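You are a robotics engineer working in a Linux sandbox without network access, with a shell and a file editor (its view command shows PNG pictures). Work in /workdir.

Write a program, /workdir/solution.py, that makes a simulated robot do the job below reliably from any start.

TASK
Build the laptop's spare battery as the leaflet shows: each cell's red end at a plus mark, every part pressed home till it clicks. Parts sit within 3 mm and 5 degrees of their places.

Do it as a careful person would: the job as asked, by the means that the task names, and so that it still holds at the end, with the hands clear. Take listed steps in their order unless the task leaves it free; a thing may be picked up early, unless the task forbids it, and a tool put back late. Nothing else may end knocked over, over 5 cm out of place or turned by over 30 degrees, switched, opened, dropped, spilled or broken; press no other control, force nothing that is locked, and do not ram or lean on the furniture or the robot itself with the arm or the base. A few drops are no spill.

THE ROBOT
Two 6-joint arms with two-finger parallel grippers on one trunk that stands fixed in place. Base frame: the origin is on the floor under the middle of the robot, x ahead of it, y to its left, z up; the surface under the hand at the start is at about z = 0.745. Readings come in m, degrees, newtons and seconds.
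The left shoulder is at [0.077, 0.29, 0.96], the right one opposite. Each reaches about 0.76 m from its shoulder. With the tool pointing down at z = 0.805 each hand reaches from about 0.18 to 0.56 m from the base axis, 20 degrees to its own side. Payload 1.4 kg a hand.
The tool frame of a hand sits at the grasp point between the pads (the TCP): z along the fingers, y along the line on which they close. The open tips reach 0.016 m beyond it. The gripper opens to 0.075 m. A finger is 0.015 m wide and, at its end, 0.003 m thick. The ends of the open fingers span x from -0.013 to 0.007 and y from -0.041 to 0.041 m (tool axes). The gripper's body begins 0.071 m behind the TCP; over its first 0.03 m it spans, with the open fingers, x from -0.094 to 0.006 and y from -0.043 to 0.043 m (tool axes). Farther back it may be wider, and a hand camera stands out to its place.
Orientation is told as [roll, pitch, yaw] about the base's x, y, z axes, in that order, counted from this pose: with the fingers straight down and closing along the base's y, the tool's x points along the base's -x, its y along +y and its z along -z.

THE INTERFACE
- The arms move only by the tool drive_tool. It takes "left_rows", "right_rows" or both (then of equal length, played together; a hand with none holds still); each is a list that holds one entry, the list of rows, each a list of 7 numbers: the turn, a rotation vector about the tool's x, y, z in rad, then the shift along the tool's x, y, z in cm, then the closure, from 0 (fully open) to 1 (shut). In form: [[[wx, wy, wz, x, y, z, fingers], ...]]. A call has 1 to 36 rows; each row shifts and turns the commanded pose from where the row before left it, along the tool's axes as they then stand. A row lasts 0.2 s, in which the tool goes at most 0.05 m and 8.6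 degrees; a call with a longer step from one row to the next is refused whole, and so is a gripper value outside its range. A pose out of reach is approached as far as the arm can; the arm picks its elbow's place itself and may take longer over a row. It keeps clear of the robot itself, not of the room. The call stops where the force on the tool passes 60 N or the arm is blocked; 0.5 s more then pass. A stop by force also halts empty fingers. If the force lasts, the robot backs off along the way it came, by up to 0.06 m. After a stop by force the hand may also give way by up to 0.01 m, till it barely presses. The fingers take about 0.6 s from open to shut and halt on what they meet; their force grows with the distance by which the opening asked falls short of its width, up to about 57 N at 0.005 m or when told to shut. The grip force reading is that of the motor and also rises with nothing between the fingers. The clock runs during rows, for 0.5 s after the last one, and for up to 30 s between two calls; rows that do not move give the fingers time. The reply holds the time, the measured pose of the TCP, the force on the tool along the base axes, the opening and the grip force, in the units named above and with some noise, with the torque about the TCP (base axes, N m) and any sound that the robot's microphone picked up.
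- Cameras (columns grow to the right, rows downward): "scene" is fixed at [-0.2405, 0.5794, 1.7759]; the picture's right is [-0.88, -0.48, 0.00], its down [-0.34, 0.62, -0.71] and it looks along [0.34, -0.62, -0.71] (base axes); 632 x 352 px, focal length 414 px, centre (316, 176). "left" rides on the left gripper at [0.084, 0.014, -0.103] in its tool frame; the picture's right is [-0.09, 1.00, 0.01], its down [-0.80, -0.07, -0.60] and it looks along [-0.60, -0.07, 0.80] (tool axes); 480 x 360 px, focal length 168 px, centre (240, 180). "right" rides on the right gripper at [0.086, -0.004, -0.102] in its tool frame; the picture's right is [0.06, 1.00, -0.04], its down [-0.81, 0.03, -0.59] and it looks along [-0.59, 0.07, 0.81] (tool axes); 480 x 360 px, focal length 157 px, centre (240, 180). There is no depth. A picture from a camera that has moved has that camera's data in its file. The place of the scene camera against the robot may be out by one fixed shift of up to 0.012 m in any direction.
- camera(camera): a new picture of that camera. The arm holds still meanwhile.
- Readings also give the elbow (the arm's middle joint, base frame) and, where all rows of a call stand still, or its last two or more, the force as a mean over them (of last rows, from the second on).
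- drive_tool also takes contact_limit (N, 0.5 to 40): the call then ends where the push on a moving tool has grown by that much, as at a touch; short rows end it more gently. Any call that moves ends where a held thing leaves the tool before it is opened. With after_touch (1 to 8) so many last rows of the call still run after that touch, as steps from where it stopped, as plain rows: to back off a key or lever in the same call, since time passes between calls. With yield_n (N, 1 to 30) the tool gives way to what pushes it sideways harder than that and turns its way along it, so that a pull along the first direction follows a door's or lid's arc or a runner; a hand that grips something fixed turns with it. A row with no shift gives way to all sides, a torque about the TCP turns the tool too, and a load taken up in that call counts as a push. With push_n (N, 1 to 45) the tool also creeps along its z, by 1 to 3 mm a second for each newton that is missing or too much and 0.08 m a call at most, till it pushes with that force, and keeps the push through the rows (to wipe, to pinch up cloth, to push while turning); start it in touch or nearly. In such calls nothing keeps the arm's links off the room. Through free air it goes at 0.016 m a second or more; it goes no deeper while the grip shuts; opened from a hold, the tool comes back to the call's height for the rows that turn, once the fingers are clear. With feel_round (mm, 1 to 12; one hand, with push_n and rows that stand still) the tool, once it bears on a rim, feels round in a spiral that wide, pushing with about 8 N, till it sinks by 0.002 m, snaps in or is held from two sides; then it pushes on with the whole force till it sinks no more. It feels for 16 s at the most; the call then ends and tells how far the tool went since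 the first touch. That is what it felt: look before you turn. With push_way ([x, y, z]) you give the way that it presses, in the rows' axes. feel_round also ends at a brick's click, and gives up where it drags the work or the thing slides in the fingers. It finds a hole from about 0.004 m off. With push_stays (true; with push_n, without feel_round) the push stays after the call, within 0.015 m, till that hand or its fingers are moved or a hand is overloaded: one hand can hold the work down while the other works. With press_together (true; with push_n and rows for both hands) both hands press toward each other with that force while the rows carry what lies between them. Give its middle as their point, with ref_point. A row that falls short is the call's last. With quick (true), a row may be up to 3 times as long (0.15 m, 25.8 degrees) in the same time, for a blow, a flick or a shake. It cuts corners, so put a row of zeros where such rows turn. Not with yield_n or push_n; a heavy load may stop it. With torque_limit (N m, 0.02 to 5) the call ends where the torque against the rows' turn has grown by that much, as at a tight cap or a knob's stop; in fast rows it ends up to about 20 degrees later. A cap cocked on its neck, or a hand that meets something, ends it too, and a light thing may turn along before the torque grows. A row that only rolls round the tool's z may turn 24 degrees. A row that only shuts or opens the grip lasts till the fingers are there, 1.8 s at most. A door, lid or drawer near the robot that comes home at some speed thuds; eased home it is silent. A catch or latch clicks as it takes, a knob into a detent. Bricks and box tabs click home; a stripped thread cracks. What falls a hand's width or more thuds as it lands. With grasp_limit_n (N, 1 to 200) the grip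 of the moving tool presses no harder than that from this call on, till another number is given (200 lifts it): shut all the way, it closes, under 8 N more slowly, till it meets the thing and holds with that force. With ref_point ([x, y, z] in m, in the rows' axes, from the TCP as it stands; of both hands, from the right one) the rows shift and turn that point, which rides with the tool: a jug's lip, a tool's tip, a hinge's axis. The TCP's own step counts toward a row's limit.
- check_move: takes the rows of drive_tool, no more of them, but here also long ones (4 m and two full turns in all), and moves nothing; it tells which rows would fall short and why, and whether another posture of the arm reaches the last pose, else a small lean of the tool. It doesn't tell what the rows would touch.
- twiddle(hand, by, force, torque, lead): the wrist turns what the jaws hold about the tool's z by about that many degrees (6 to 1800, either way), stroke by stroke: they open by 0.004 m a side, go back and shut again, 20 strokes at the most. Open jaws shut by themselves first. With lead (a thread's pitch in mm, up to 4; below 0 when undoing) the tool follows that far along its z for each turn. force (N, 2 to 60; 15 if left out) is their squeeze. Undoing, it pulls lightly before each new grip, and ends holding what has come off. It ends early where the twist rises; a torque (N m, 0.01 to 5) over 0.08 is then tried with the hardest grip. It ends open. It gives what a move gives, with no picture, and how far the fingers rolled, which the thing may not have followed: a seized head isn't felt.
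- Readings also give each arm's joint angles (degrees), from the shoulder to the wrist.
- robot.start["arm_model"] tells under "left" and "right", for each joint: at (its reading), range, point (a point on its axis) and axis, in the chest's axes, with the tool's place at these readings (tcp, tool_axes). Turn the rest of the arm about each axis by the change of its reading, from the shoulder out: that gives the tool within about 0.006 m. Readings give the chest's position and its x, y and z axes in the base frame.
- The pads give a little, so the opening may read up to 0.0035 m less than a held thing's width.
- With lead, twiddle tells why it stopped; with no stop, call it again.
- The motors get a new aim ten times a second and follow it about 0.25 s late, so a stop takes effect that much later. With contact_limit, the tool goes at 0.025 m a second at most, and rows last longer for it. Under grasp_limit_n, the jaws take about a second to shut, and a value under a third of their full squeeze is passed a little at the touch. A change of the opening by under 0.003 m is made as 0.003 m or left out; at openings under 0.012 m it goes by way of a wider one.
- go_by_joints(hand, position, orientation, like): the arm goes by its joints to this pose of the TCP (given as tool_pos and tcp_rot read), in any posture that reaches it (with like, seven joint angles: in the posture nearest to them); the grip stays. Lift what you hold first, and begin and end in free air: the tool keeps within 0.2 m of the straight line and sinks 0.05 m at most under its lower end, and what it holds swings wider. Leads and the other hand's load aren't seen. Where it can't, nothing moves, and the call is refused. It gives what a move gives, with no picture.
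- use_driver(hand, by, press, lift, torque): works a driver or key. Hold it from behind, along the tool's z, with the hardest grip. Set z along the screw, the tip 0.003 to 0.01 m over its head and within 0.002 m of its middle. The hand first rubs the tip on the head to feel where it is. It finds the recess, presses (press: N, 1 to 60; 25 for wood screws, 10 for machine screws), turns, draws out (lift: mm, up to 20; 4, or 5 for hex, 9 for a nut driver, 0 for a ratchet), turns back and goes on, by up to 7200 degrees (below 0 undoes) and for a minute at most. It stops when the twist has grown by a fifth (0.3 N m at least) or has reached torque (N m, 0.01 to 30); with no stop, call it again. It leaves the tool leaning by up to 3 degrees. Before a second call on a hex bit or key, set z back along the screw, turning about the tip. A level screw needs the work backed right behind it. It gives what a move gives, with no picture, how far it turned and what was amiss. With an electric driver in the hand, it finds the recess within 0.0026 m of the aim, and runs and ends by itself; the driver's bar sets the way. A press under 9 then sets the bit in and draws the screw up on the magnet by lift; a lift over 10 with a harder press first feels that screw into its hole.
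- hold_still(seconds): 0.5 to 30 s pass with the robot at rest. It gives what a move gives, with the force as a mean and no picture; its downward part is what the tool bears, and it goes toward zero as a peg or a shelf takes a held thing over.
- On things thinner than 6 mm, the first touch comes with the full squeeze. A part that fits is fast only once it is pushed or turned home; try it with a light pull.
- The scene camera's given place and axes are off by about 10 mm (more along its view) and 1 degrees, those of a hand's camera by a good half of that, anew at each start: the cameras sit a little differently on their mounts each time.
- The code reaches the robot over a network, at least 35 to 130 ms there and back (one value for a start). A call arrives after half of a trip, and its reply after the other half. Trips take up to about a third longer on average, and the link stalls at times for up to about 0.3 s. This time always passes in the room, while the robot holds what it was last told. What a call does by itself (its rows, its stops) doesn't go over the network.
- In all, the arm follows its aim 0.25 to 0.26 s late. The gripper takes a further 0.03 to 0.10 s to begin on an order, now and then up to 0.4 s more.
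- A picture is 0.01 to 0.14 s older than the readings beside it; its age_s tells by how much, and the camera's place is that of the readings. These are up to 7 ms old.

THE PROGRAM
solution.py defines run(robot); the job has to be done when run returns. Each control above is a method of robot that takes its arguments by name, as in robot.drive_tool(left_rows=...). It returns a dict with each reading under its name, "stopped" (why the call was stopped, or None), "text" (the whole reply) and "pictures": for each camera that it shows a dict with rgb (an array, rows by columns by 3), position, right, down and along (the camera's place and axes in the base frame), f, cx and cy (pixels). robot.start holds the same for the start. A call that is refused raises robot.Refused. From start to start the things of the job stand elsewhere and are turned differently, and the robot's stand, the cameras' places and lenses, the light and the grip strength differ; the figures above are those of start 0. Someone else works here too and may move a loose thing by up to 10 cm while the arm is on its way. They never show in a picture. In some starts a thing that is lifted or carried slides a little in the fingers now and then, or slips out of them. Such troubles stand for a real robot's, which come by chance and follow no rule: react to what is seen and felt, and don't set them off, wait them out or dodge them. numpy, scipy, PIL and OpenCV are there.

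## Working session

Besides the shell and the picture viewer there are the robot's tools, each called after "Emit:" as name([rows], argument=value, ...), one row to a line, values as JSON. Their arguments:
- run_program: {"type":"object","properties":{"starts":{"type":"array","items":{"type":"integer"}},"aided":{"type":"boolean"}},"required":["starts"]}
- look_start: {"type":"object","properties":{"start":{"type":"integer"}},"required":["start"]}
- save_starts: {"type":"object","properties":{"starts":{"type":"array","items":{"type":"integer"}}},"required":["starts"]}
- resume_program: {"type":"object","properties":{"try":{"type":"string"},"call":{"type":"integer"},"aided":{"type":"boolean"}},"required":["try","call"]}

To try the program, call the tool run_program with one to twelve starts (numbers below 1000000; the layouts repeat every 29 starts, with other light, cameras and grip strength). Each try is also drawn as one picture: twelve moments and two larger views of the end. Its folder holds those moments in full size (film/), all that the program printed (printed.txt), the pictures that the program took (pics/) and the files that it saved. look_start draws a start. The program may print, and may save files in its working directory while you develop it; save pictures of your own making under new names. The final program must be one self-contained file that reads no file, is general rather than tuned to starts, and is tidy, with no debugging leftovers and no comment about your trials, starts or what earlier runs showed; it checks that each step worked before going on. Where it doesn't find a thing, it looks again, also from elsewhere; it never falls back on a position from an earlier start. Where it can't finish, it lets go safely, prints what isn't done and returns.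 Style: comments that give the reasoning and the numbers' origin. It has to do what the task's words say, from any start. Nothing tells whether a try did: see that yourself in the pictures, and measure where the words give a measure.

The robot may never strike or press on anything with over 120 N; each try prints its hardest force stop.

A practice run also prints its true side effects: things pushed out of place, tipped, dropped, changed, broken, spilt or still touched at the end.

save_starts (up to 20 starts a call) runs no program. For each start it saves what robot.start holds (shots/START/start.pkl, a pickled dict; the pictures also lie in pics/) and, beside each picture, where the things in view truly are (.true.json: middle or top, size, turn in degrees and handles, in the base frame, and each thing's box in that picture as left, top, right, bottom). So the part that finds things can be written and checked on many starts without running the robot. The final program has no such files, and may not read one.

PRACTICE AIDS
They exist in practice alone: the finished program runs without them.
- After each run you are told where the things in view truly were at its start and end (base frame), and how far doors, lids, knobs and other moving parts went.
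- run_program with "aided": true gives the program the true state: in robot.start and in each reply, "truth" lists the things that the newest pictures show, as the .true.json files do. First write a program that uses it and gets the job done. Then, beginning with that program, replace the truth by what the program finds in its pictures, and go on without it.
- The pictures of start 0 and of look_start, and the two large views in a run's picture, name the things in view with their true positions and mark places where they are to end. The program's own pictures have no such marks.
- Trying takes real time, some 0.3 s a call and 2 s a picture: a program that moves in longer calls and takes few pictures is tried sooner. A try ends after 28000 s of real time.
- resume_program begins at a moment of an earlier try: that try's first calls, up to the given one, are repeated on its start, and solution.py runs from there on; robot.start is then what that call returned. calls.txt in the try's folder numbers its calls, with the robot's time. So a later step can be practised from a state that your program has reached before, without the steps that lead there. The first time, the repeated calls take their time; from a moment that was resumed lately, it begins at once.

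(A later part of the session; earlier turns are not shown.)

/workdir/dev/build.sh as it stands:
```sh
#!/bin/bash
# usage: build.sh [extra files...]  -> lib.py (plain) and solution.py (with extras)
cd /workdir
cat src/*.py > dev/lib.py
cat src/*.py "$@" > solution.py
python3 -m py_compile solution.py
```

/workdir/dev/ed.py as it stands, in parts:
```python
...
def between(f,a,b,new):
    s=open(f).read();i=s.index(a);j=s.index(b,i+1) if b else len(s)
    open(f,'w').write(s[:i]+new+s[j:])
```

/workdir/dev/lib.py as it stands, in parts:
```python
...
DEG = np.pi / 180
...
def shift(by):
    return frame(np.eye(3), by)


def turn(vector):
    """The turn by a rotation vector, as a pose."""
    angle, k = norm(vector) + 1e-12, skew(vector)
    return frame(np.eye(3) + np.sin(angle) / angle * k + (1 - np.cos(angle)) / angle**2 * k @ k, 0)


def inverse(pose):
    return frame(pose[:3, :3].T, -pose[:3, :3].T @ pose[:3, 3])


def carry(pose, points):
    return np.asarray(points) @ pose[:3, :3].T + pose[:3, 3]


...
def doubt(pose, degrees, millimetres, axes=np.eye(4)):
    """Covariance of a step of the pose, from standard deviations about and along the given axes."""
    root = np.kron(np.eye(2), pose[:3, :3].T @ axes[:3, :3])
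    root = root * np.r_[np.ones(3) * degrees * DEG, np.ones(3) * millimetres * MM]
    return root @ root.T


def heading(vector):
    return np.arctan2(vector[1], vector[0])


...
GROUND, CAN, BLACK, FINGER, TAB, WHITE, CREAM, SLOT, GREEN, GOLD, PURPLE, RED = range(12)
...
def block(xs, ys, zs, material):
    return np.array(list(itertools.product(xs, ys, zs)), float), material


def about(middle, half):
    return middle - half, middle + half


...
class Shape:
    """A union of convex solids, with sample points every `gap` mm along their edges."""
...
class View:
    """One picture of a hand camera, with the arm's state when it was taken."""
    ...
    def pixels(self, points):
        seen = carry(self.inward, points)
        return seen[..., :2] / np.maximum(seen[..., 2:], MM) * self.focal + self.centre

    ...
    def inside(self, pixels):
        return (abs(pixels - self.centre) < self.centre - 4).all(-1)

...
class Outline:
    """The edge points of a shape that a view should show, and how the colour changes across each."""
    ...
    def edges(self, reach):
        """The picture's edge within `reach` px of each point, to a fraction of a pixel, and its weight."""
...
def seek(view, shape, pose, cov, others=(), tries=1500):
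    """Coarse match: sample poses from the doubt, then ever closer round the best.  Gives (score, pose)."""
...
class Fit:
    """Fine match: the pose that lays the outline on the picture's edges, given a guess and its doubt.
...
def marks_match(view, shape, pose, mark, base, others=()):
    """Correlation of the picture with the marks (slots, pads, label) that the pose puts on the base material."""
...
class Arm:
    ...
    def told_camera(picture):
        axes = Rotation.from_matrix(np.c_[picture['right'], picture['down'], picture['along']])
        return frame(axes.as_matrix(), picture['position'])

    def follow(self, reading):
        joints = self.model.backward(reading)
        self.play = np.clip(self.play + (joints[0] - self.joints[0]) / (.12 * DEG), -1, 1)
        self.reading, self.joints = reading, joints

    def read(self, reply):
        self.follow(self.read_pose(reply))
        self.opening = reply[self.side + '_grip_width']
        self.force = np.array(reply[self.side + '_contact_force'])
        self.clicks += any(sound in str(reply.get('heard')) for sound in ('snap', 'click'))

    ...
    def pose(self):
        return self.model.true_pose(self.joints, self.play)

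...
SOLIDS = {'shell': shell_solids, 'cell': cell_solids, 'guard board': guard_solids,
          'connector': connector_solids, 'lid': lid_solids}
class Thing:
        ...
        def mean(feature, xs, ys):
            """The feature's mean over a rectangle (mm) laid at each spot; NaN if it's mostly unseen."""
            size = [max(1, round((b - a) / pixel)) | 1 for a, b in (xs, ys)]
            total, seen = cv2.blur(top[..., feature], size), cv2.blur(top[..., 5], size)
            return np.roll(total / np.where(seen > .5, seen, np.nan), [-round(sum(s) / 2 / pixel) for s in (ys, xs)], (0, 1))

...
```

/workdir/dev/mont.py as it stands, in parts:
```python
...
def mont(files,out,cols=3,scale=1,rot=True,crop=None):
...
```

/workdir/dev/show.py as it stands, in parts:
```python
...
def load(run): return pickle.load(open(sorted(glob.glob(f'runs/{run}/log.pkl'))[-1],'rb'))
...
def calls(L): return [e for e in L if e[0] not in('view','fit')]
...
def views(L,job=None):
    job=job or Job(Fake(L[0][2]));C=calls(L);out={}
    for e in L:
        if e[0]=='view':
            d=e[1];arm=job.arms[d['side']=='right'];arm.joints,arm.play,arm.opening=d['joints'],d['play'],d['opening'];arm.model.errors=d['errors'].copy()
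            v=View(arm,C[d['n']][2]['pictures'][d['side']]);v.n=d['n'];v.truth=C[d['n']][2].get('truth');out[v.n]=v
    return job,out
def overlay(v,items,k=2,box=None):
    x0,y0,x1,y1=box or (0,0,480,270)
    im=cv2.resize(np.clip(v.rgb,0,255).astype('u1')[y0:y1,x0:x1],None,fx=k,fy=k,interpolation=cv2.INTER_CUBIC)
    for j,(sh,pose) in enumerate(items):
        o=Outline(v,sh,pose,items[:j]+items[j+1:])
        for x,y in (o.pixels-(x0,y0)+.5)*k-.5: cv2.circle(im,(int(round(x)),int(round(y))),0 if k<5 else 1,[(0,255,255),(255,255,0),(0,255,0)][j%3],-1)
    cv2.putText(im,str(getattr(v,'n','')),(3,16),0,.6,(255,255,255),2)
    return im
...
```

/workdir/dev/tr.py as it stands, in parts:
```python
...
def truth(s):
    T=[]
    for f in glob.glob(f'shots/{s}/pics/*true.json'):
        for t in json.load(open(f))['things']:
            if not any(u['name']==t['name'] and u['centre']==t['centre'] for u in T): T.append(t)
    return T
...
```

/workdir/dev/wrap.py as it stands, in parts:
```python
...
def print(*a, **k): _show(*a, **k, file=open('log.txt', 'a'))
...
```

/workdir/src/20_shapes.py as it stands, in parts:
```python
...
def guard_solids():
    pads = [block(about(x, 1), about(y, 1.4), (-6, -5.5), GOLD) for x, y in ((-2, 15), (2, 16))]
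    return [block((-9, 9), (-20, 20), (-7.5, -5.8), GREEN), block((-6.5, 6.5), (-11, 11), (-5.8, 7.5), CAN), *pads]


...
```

View /workdir/v/a.png

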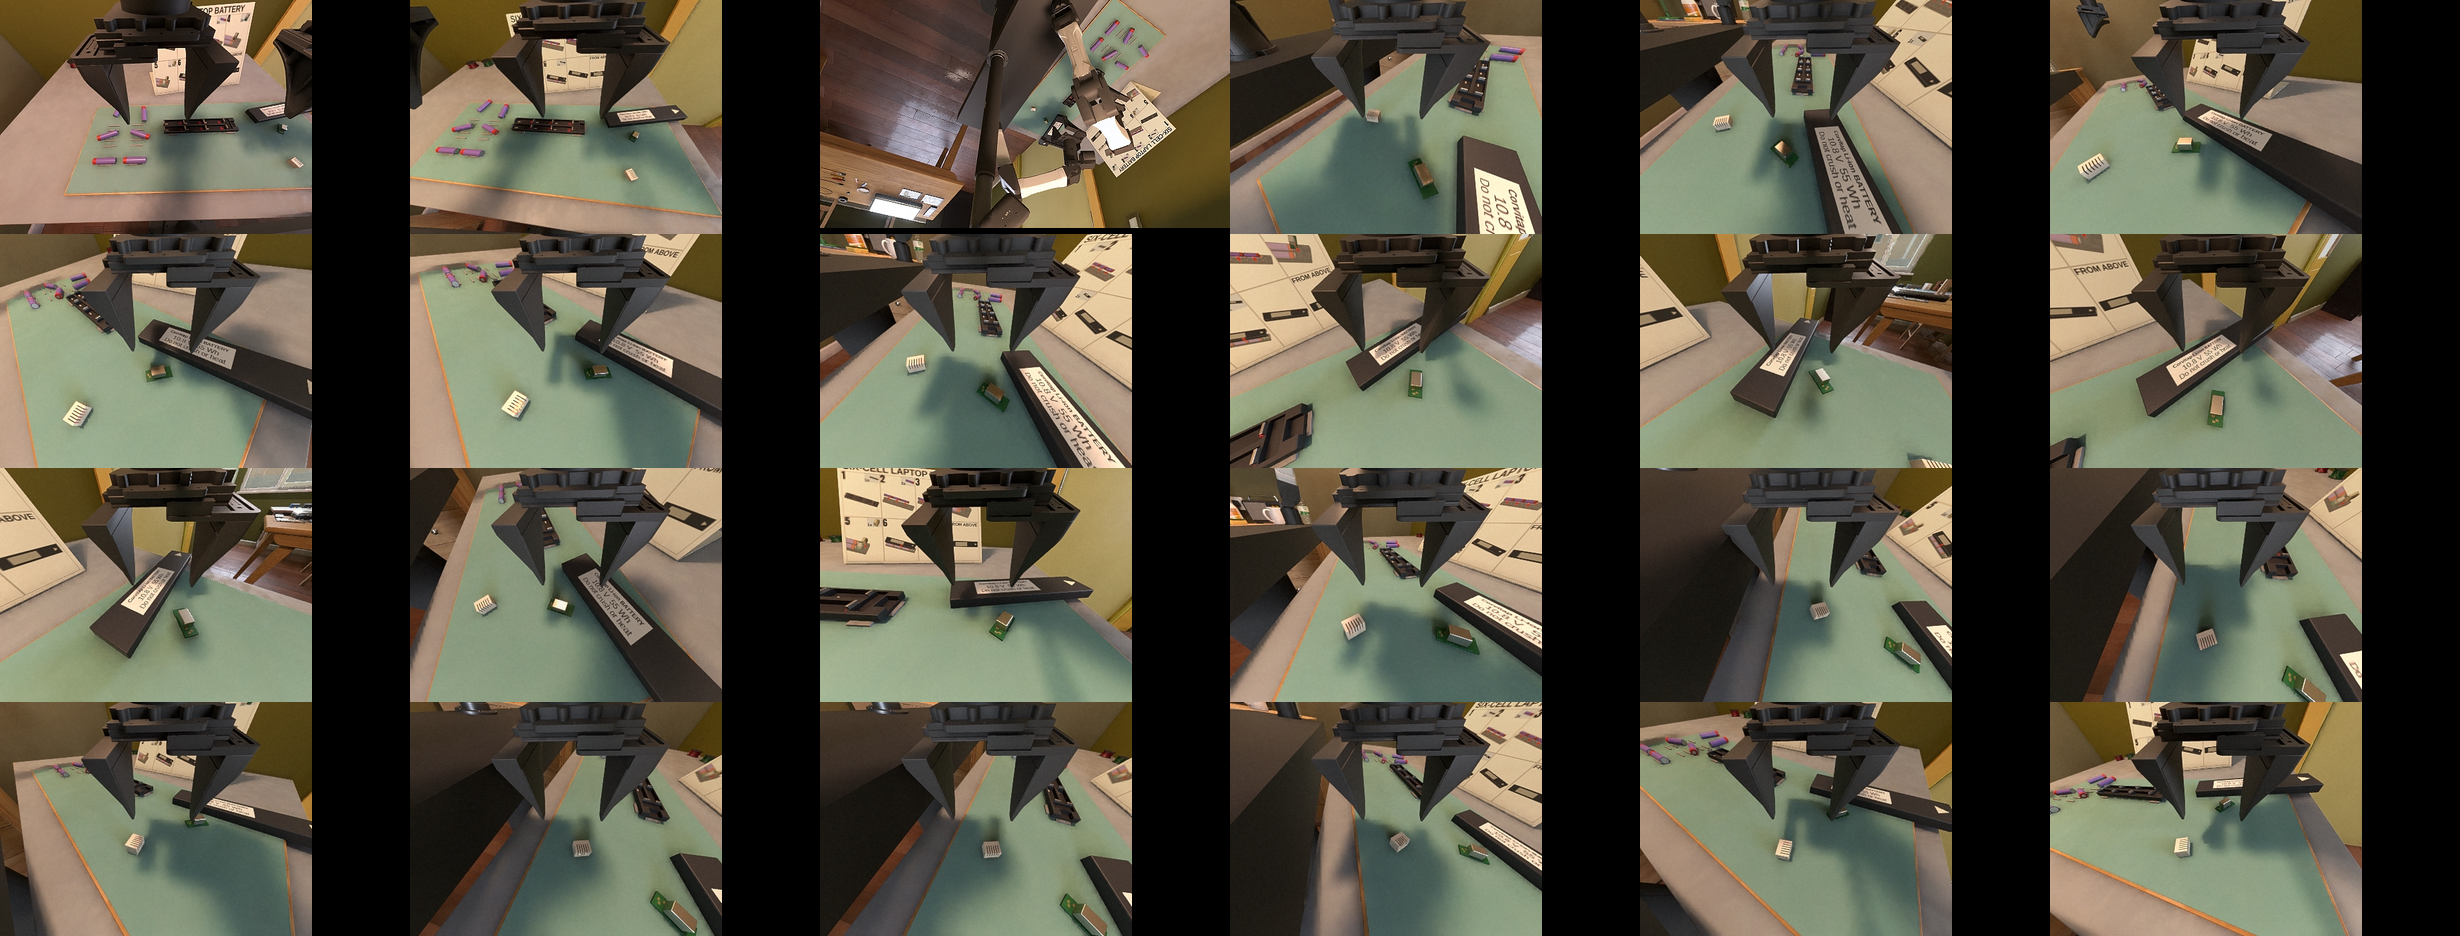

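```bash
cd /workdir && cat > dev/cu.py <<'E'
from dev.tr import *
def closeups(s):
    L=load(f'014_start{s}');job,V=views(L)
    fits=[e[1] for e in L if e[0]=='fit'];scale=fits[-1]['scale']
    L6=load(f'006_start{s}');out=[]
    for a in job.arms: a.opening=.075
    for n,e in enumerate(L6):
        if e[0]=='drive_tool':
            for a in job.arms: a.read(e[2])
        if e[0]=='camera' and e[1]['camera']!='scene':
            arm=job.arms[e[1]['camera']=='right'];p=e[2]['pictures'][arm.side]
            arm.follow(arm.told_camera(p)@inverse(arm.model.told_mount));v=View(arm,p);v.n=n;out.append(v)
    return job,out,scale
def crop(v,sh,pose,half=30,k=6,lines=True):
    c=v.pixels(pose[:3,3]).round().astype(int);x0,y0=np.clip(c-half,0,(480-2*half,360-2*half))
    return overlay(v,[(sh,pose)] if lines else [],k,(x0,y0,x0+2*half,y0+2*half))
if __name__=='__main__':
    s=int(sys.argv[1]);job,V,scale=closeups(s);name=sys.argv[2]
    t=[t for t in truth(s) if name in t['name']][0];print(t,scale)
    kind='guard board' if name=='guard' else name
    sh=Shape(SOLIDS[kind](),scale);ims=[]
    V=[v for v in V if v.inside(v.pixels(np.array(t['centre']))) and v.pixels(np.array(t['centre']))[1]<190]
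    V=sorted(V,key=lambda v:carry(v.inward,t['centre'])[2])[:12]
    for v in V:
        best=None
        for a in ([t['yaw']] if name=='guard' else range(0,360,30)):
            g=shift(t['centre'])@turn(a*DEG*Z)@(turn(-90*DEG*Y) if name=='connector' else np.eye(4));cov=doubt(g,(.5,.5,8),(5,5,2))
            f=Fit(v,sh,g,cov,(),seek(v,sh,g,cov)[1]);f.m=marks_match(v,sh,f.pose,*((SLOT,CREAM) if name=='connector' else (GOLD,GREEN)))
            if best is None or f.share+f.m>best.share+best.m: best=f
        print(v.n,round(best.share,2),round(best.m,2),best.pose[:3,3]*1e3,heading(best.pose[:3,1])/DEG)
        ims+=[crop(v,sh,best.pose,32,5,False),crop(v,sh,best.pose,32,5)]
    mont(ims,'v/a.png',6,1,rot=False)
E
python3 -m dev.cu 0 guard
```

```text
{'name': 'guard board', 'centre': [0.375, -0.304, 0.764], 'size': [0.018, 0.041, 0.015], 'yaw': 49.0, 'tilt': 0, 'foot_top_z': [0.756, 0.771], 'box': [280, 161, 288, 171]} 1.0233336990611597Traceback (most recent call last):
  File "<frozen runpy>", line 203, in _run_module_as_main
  File "<frozen runpy>", line 88, in _run_code
  File "/workdir/dev/cu.py", line 32, in <module>
    mont(ims,'v/a.png',6,1,rot=False)
    ~~~~^^^^^^^^^^^^^^^^^^^^^^^^^^^^^
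  File "/workdir/dev/mont.py", line 8, in mont
    w=max(i.width for i in ims);h=max(i.height for i in ims)
ValueError: max() iterable argument is empty
```

View /workdir/v/a.png

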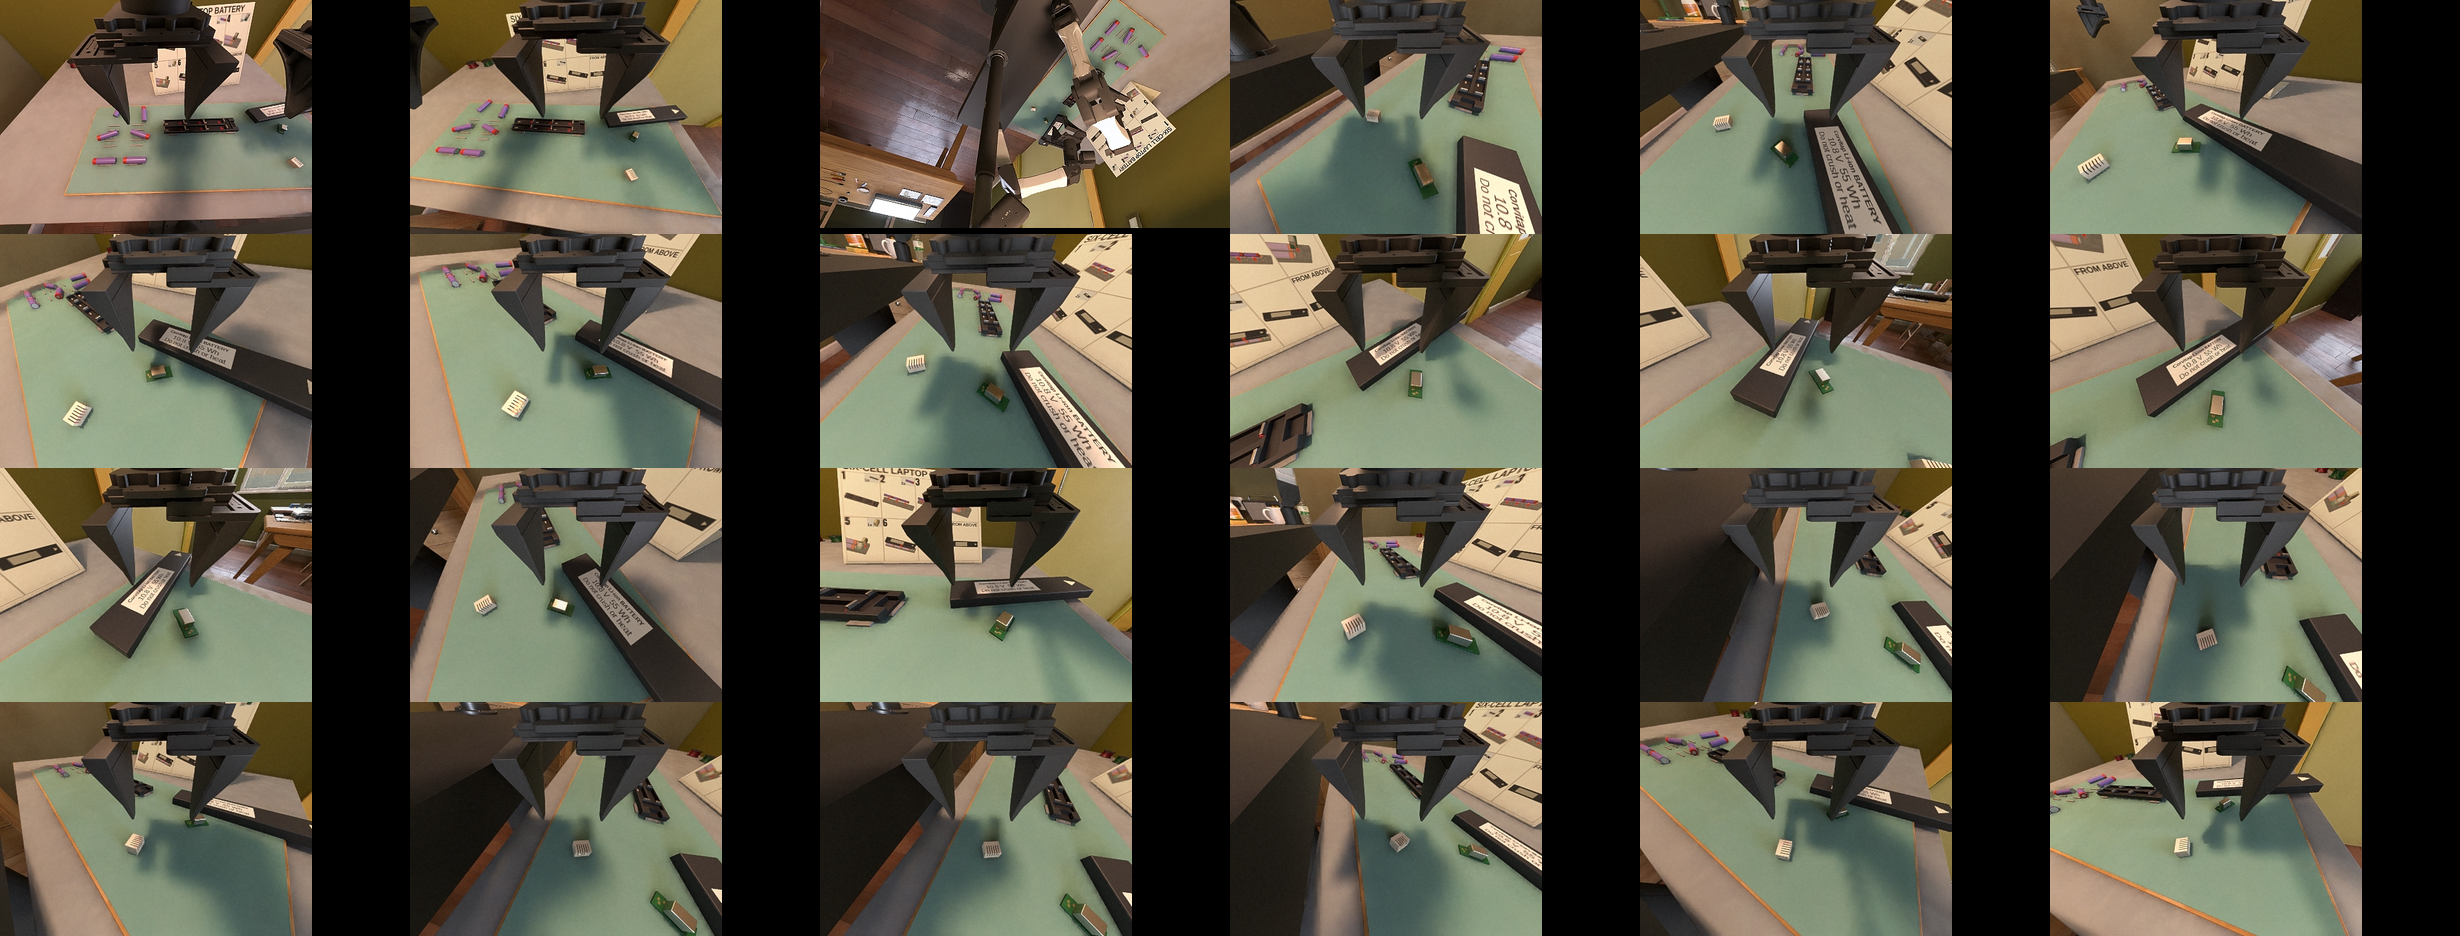

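```bash
cd /workdir && python3 - <<'E'
from dev.show import *
L=load('006_start0')
for e in L[:8]: print(type(e), e[0] if not isinstance(e,dict) else list(e)[:5], [type(x) for x in e] if not isinstance(e,dict) else '')
L=load('013_start0')
for e in calls(L):
    if 'heard' in e[2]['text']: print({k:v for k,v in e[2].items() if k not in('text','pictures','truth') and not k.startswith(('left','right'))})
E
```

```text
<class 'tuple'> start [<class 'str'>, <class 'str'>, <class 'str'>, <class 'NoneType'>, <class 'NoneType'>, <class 'dict'>]
<class 'tuple'> go [<class 'str'>, <class 'str'>, <class 'str'>, <class 'numpy.ndarray'>, <class 'numpy.ndarray'>, <class 'dict'>]
<class 'tuple'> go [<class 'str'>, <class 'str'>, <class 'str'>, <class 'numpy.ndarray'>, <class 'numpy.ndarray'>, <class 'dict'>]
<class 'tuple'> pic [<class 'str'>, <class 'str'>, <class 'str'>, <class 'numpy.ndarray'>, <class 'numpy.ndarray'>, <class 'dict'>]
<class 'tuple'> go [<class 'str'>, <class 'str'>, <class 'str'>, <class 'numpy.ndarray'>, <class 'numpy.ndarray'>, <class 'dict'>]
<class 'tuple'> pic [<class 'str'>, <class 'str'>, <class 'str'>, <class 'numpy.ndarray'>, <class 'numpy.ndarray'>, <class 'dict'>]
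<class 'tuple'> go [<class 'str'>, <class 'str'>, <class 'str'>, <class 'numpy.ndarray'>, <class 'numpy.ndarray'>, <class 'dict'>]
<class 'tuple'> pic [<class 'str'>, <class 'str'>, <class 'str'>, <class 'numpy.ndarray'>, <class 'numpy.ndarray'>, <class 'dict'>]
{'stopped': None, 'time': 191.3, 'chest position': [-0.0001, 0.0002, 0.9599], 'chest axes': [[1.0, 0.0, 0.0001], [0.0, 1.0, 0.0], [-0.0001, 0.0, 1.0]], 'heard': 'snap'}
```

```bash
cd /workdir && python3 - <<'E'
from dev.ed import *
sub('dev/cu.py',"""if e[0]=='drive_tool':
            for a in job.arms: a.read(e[2])
        if e[0]=='camera' and e[1]['camera']!='scene':
            arm=job.arms[e[1]['camera']=='right'];p=e[2]['pictures'][arm.side]""","""if e[0]=='go':
            for a in job.arms: a.read(e[5])
        if e[0]=='pic' and e[1]!='scene':
            arm=job.arms['right' in e[5]['pictures']];p=e[5]['pictures'][arm.side]""")
E
python3 -m dev.cu 0 guard
```

```text
{'name': 'guard board', 'centre': [0.375, -0.304, 0.764], 'size': [0.018, 0.041, 0.015], 'yaw': 49.0, 'tilt': 0, 'foot_top_z': [0.756, 0.771], 'box': [280, 161, 288, 171]} 1.0233336990611597
35 0.58 0.66 [ 379.42 -292.44  763.08] 141.45426933898247
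27 0.59 0.51 [ 381.14 -292.04  760.45] 139.7929153779063
61 0.67 0.41 [ 381.12 -292.37  759.83] 139.37589726695668
3 0.74 0.31 [ 381.76 -292.65  760.83] 140.32337115359144
13 0.63 0.65 [ 381.59 -292.35  760.96] 139.45892397411893
29 0.62 0.72 [ 380.54 -291.91  761.56] 142.50300520468878
19 0.78 0.75 [ 382.34 -291.99  760.95] 140.35484192002548
25 0.6 0.58 [ 379.85 -291.14  762.49] 139.89065294770344
71 0.79 0.01 [ 382.19 -293.45  761.52] 140.0459685076392
5 0.64 0.0 [ 382.86 -293.16  762.58] 139.78565644679713
45 0.6 0.63 [ 380.24 -292.33  761.1 ] 139.787248843841
59 0.9 0.55 [ 381.09 -291.71  761.93] 140.46801947675095
```

View /workdir/v/a.png

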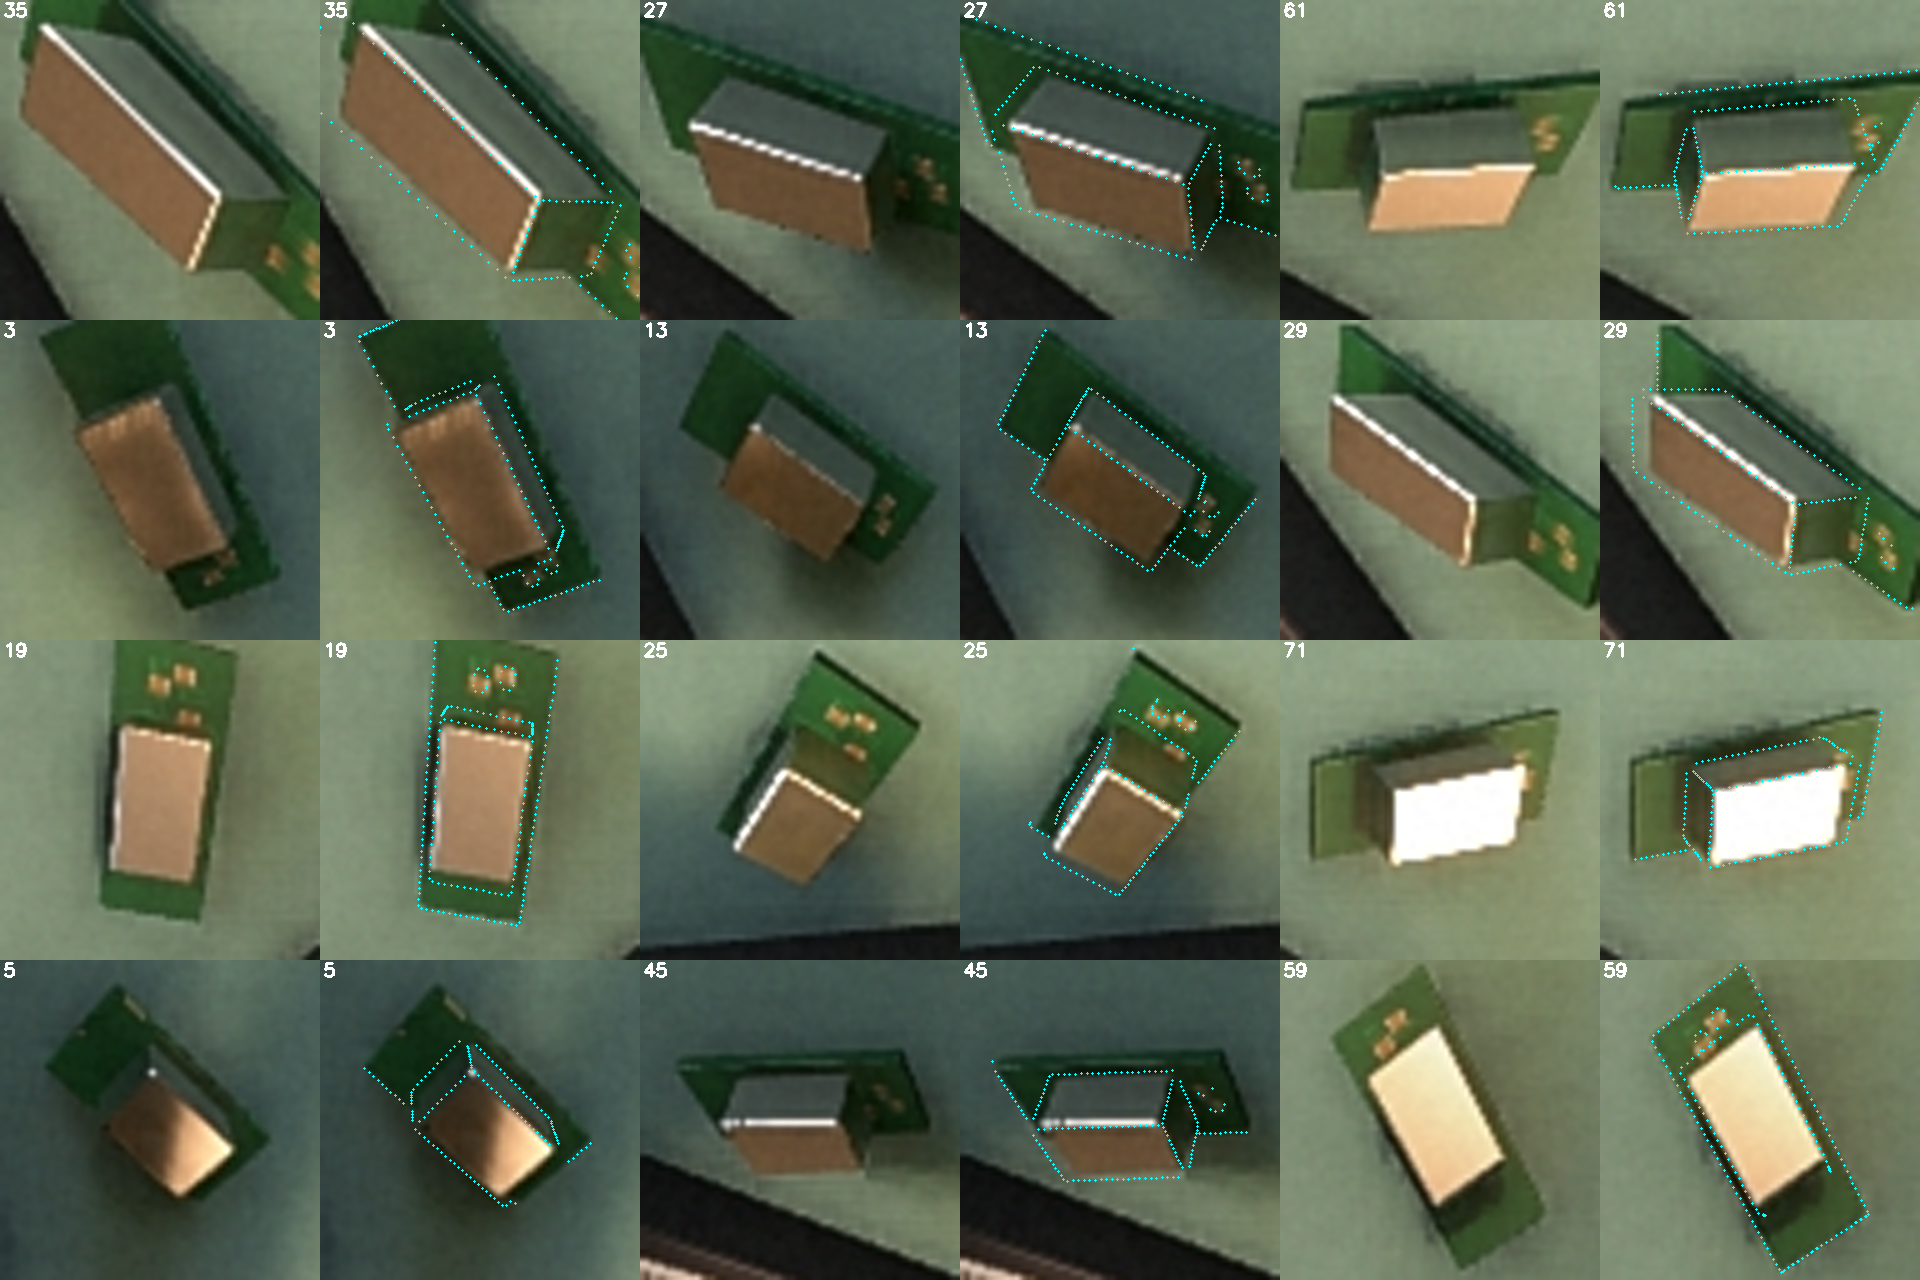

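```bash
cd /workdir && cat > dev/cu2.py <<'E'
from dev.cu import *
def gs(p):
    cx,cy,top,th,bx,by=p
    pads = [block(about(x, 1.1), about(y, 1.3), (-6, -7.45+th+.1), GOLD) for x, y in ((-2, 15), (2, 16))]
    return [block((-bx, bx), (-by, by), (-7.45, -7.45+th), GREEN), block((-cx, cx), (-cy, cy), (-7.45+th, top), CAN)]
D=[]
for s in (0,3):
    job,V,scale=closeups(s);t=[t for t in truth(s) if 'guard' in t['name']][0]
    scale=[u for u in truth(s) if 'shell' in u['name']][0]['size'][0]/.248
    V=[v for v in V if v.inside(v.pixels(np.array(t['centre']))) and v.pixels(np.array(t['centre']))[1]<190]
    V=sorted(V,key=lambda v:carry(v.inward,t['centre'])[2])[:12]
    sh=Shape(gs([5.9,10,7.4,1.8,9,20]),scale)
    for v in V:
        g=shift(t['centre'])@turn(t['yaw']*DEG*Z);cov=doubt(g,(.5,.5,4),(8,8,3))
        D.append([v,scale,Fit(v,sh,g,cov,(),seek(v,sh,g,cov,tries=4000)[1]).pose,s])
def ev(p):
    r=[];S={}
    for v,scale,g,s in D:
        sh=S.get(scale) or S.setdefault(scale,Shape(gs(p),scale))
        g=g.copy();g[2,3]=np.median([d[2][2,3] for d in D if d[3]==s])
        f=Fit(v,sh,g,doubt(g,(.3,.3,1),(1,1,1)),reaches=(3,2,1.5))
        o=Outline(v,sh,f.pose);e,w=o.edges(1.5);m=((e-o.pixels)*o.across).sum(1)
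        r.append((w/(1+(m/.5)**2)).sum()/o.weight.sum())
    return np.mean(r)
p=np.array([5.9,10,7.4,1.8,9,20]);b=ev(p);print(b)
for st in (.4,.2,.1):
    for i in range(5):
        for sg in (1,-1):
            while True:
                q=p.copy();q[i]+=sg*st;c=ev(q)
                if c>b: p,b=q,c
                else: break
    print(p,b)
for s in (0,3): print(np.array([d[2][:3,3] for d in D if d[3]==s]).T*1e3)
E
time python3 -m dev.cu2; python3 -m dev.cu 0 connector
```

```text
0.6644540858284488
[ 6.3  9.6  6.6  1.8  9.  20. ] 0.6894835745184101
[ 6.1  9.8  6.8  1.8  9.  20. ] 0.7037708143605218
[ 6.1  9.8  6.7  1.8  9.  20. ] 0.7043865905026689
[[ 379.75  380.99  381.68  381.7   381.8   379.29  381.69  380.83  382.61  383.19  380.75  381.01]
 [-291.92 -291.67 -292.91 -292.62 -292.4  -292.08 -291.4  -290.63 -295.01 -294.17 -291.96 -291.75]
 [ 761.54  759.87  760.12  759.73  759.95  761.92  761.62  760.67  763.26  763.33  759.91  761.24]]
[[ 334.07  331.75  332.13  332.11  331.96  330.86  331.88  329.92  331.98  332.38  331.41  331.93]
 [-288.14 -287.46 -286.77 -285.14 -286.67 -286.76 -284.78 -288.69 -283.87 -286.59 -286.63 -285.35]
 [ 762.27  761.84  757.81  758.83  760.04  760.84  760.57  762.    760.88  756.91  759.21  760.51]]
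{'name': 'battery connector', 'centre': [0.265, -0.253, 0.763], 'size': [0.015, 0.023, 0.018], 'yaw': 106.0, 'tilt': 90, 'foot_top_z': [0.756, 0.771], 'box': [299, 181, 307, 188]} 1.0233336990611597
45 0.96 0.86 [ 271.09 -243.99  759.63] -160.26876161959945
27 0.99 0.82 [ 270.92 -243.89  759.95] -160.64648607366402
11 0.91 0.79 [ 271.54 -244.87  760.58] -160.38972673135544
7 0.98 0.87 [ 271.64 -244.73  759.93] -160.23496836039757
49 0.98 0.7 [ 269.98 -243.9   759.69] -159.73960678575915
31 0.92 0.85 [ 271.14 -244.5   761.73] -159.65836136531203
9 0.94 0.86 [ 270.77 -245.06  760.92] -159.73849648077172
41 0.91 0.81 [ 270.76 -245.16  761.39] -159.91771139190035
47 0.87 0.71 [ 269.64 -244.38  759.94] -161.1858460477103
33 0.87 0.75 [ 270.6  -244.45  760.4 ] -160.85473424261806
37 0.96 0.77 [ 270.84 -244.89  760.88] -159.09486013234252
35 0.98 0.76 [ 270.88 -244.34  760.37] -160.22751175194568
real	0m15.437s
user	0m14.902s
sys	0m0.457s
```

View /workdir/v/a.png

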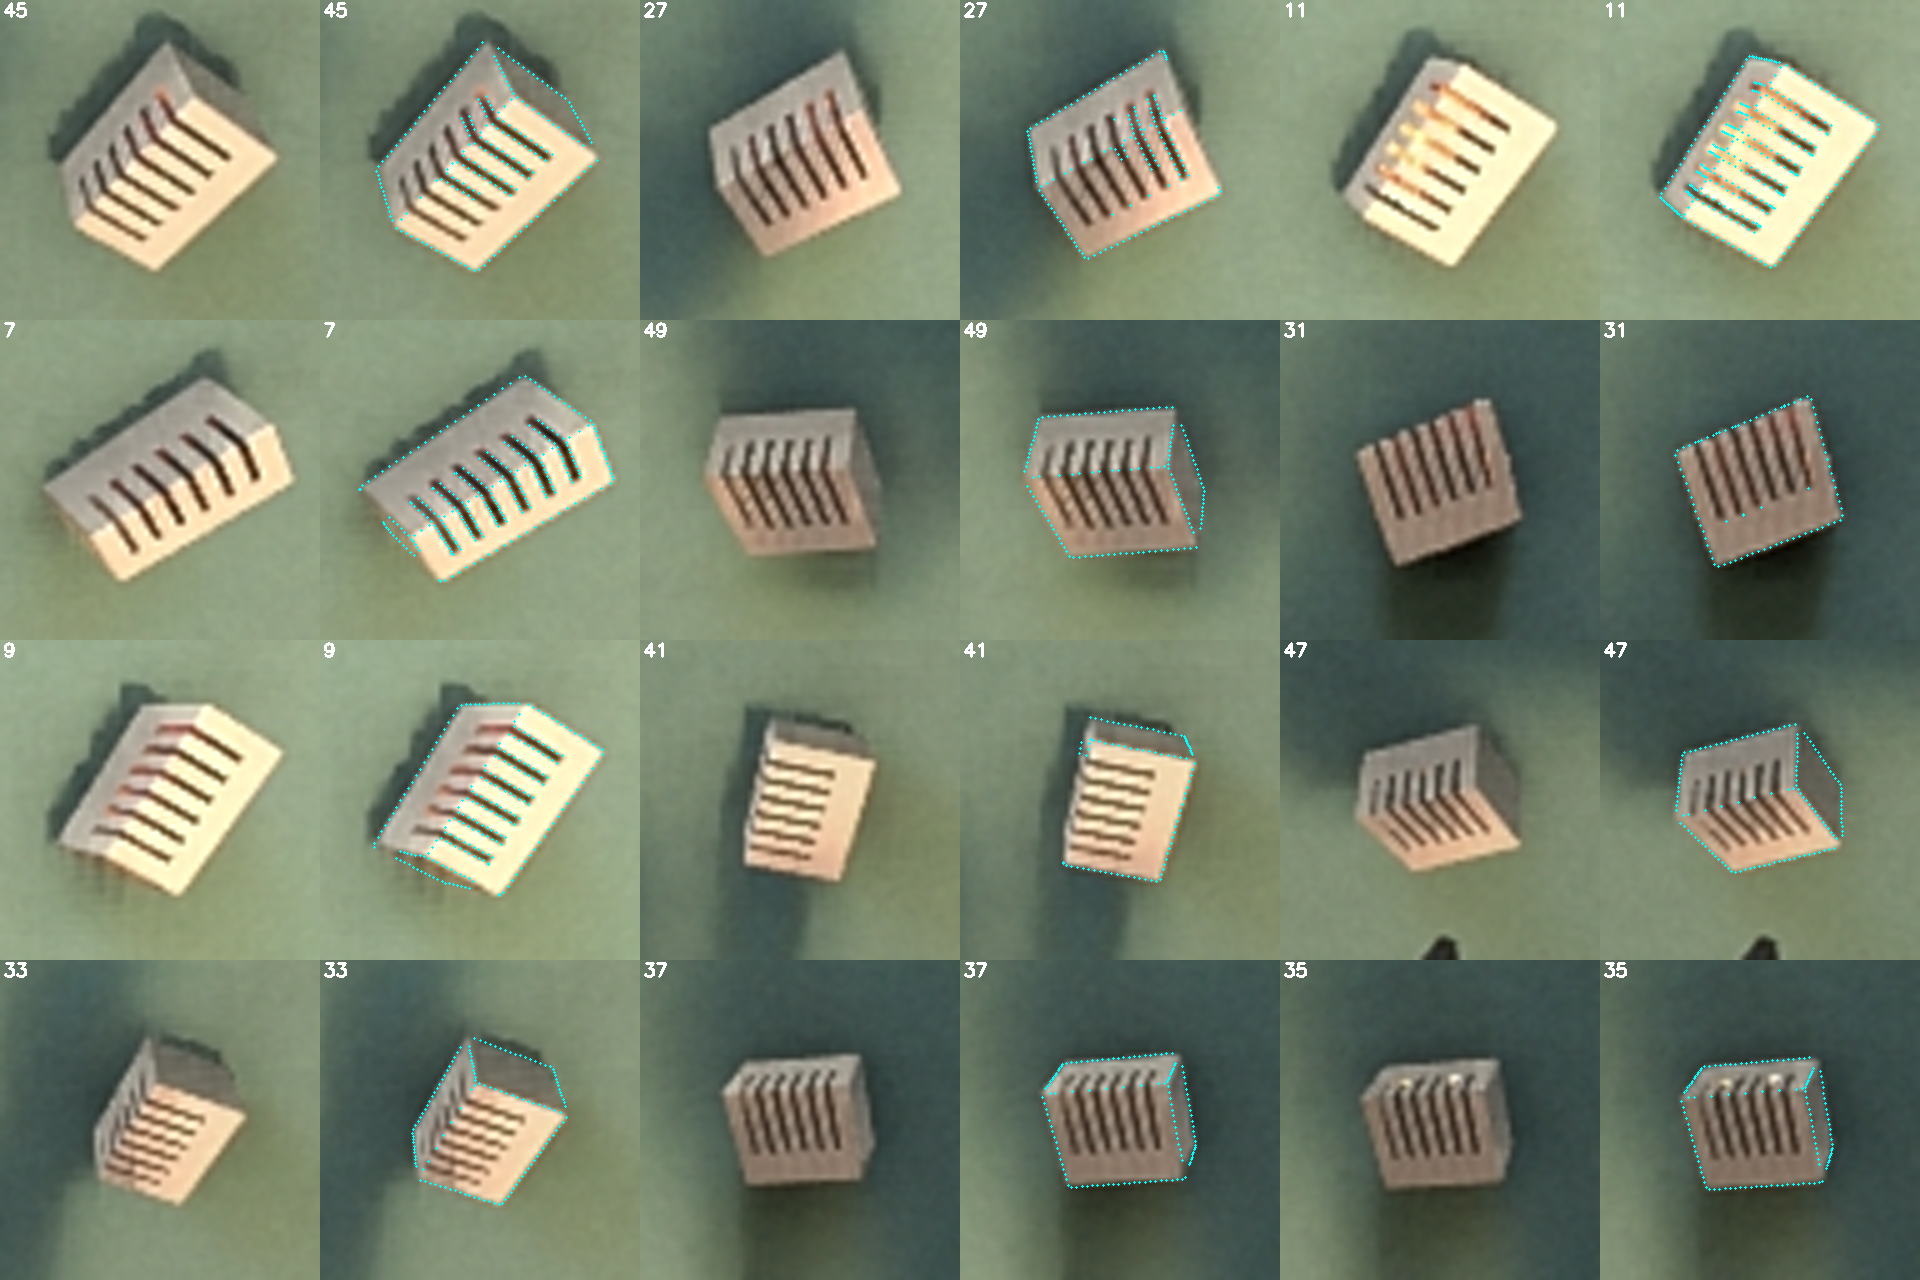

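```bash
cd /workdir && python3 - <<'E'
from dev.ed import *
between('src/20_shapes.py','def guard_solids','def connector_solids','''def guard_solids():
    pads = [block(about(x, 1.3), about(y, 1.3), (-6, -5.6), GOLD) for x, y in ((-2, 14.6), (1.7, 15.8), (3, 10.8))]
    return [block((-8.95, 8.95), (-20, 20), (-7.3, -5.65), GREEN), block((-6, 6), (-9.8, 9.8), (-5.65, 7.1), CAN), *pads]


''')
E
dev/build.sh; sed -i 's/crop(v,sh,best.pose,32,5,False),crop(v,sh,best.pose,32,5)/crop(v,sh,best.pose,40,4,False),crop(v,sh,best.pose,40,4)/; s/\[2\])\[:12\]/[2])[:9]/' dev/cu.py; python3 -m dev.cu 0 guard;  python3 -m dev.cu 3 guard
```

```text
{'name': 'guard board', 'centre': [0.375, -0.304, 0.764], 'size': [0.018, 0.041, 0.015], 'yaw': 49.0, 'tilt': 0, 'foot_top_z': [0.756, 0.771], 'box': [280, 161, 288, 171]} 1.0233336990611597
35 0.78 0.55 [ 379.14 -291.96  762.34] 140.1687813614526
27 0.87 0.35 [ 379.86 -292.11  761.34] 139.91404341585311
61 0.78 0.52 [ 381.1  -294.94  762.01] 139.62520959744506
3 0.88 0.46 [ 381.68 -292.9   760.84] 140.4873758352114
13 0.98 0.71 [ 381.31 -293.27  761.83] 140.09689201718288
29 0.87 0.57 [ 378.58 -292.07  762.7 ] 140.20885520705747
19 0.87 0.76 [ 381.82 -291.48  762.03] 140.40624404221205
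25 0.74 0.73 [ 381.63 -291.3   761.33] 141.63084119598756
71 0.87 0.2 [ 382.72 -295.45  764.09] 140.20392843853293
{'name': 'guard board', 'centre': [0.335, -0.288, 0.763], 'size': [0.018, 0.039, 0.015], 'yaw': -21.0, 'tilt': 0, 'foot_top_z': [0.755, 0.77], 'box': [300, 171, 311, 178]} 0.9763558554478275
27 0.8 0.69 [ 333.69 -287.6   761.59] 70.78597167572276
47 0.91 0.0 [ 331.64 -287.54  761.78] 69.2911923895758
49 0.91 0.55 [ 331.89 -286.76  758.77] 69.82359059223948
39 0.86 -0.06 [ 331.8  -285.18  760.46] 70.03850227696397
33 0.97 0.41 [ 331.73 -286.94  761.34] 69.55140943130034
3 0.97 0.57 [ 330.91 -286.98  761.79] 69.64925486669249
35 0.91 0.43 [ 332.05 -284.73  761.86] 69.6205080535485
31 0.82 0.06 [ 331.61 -284.42  761.96] 69.47615795786088
37 0.89 0.15 [ 332.26 -283.49  761.96] 69.67252995942476
```

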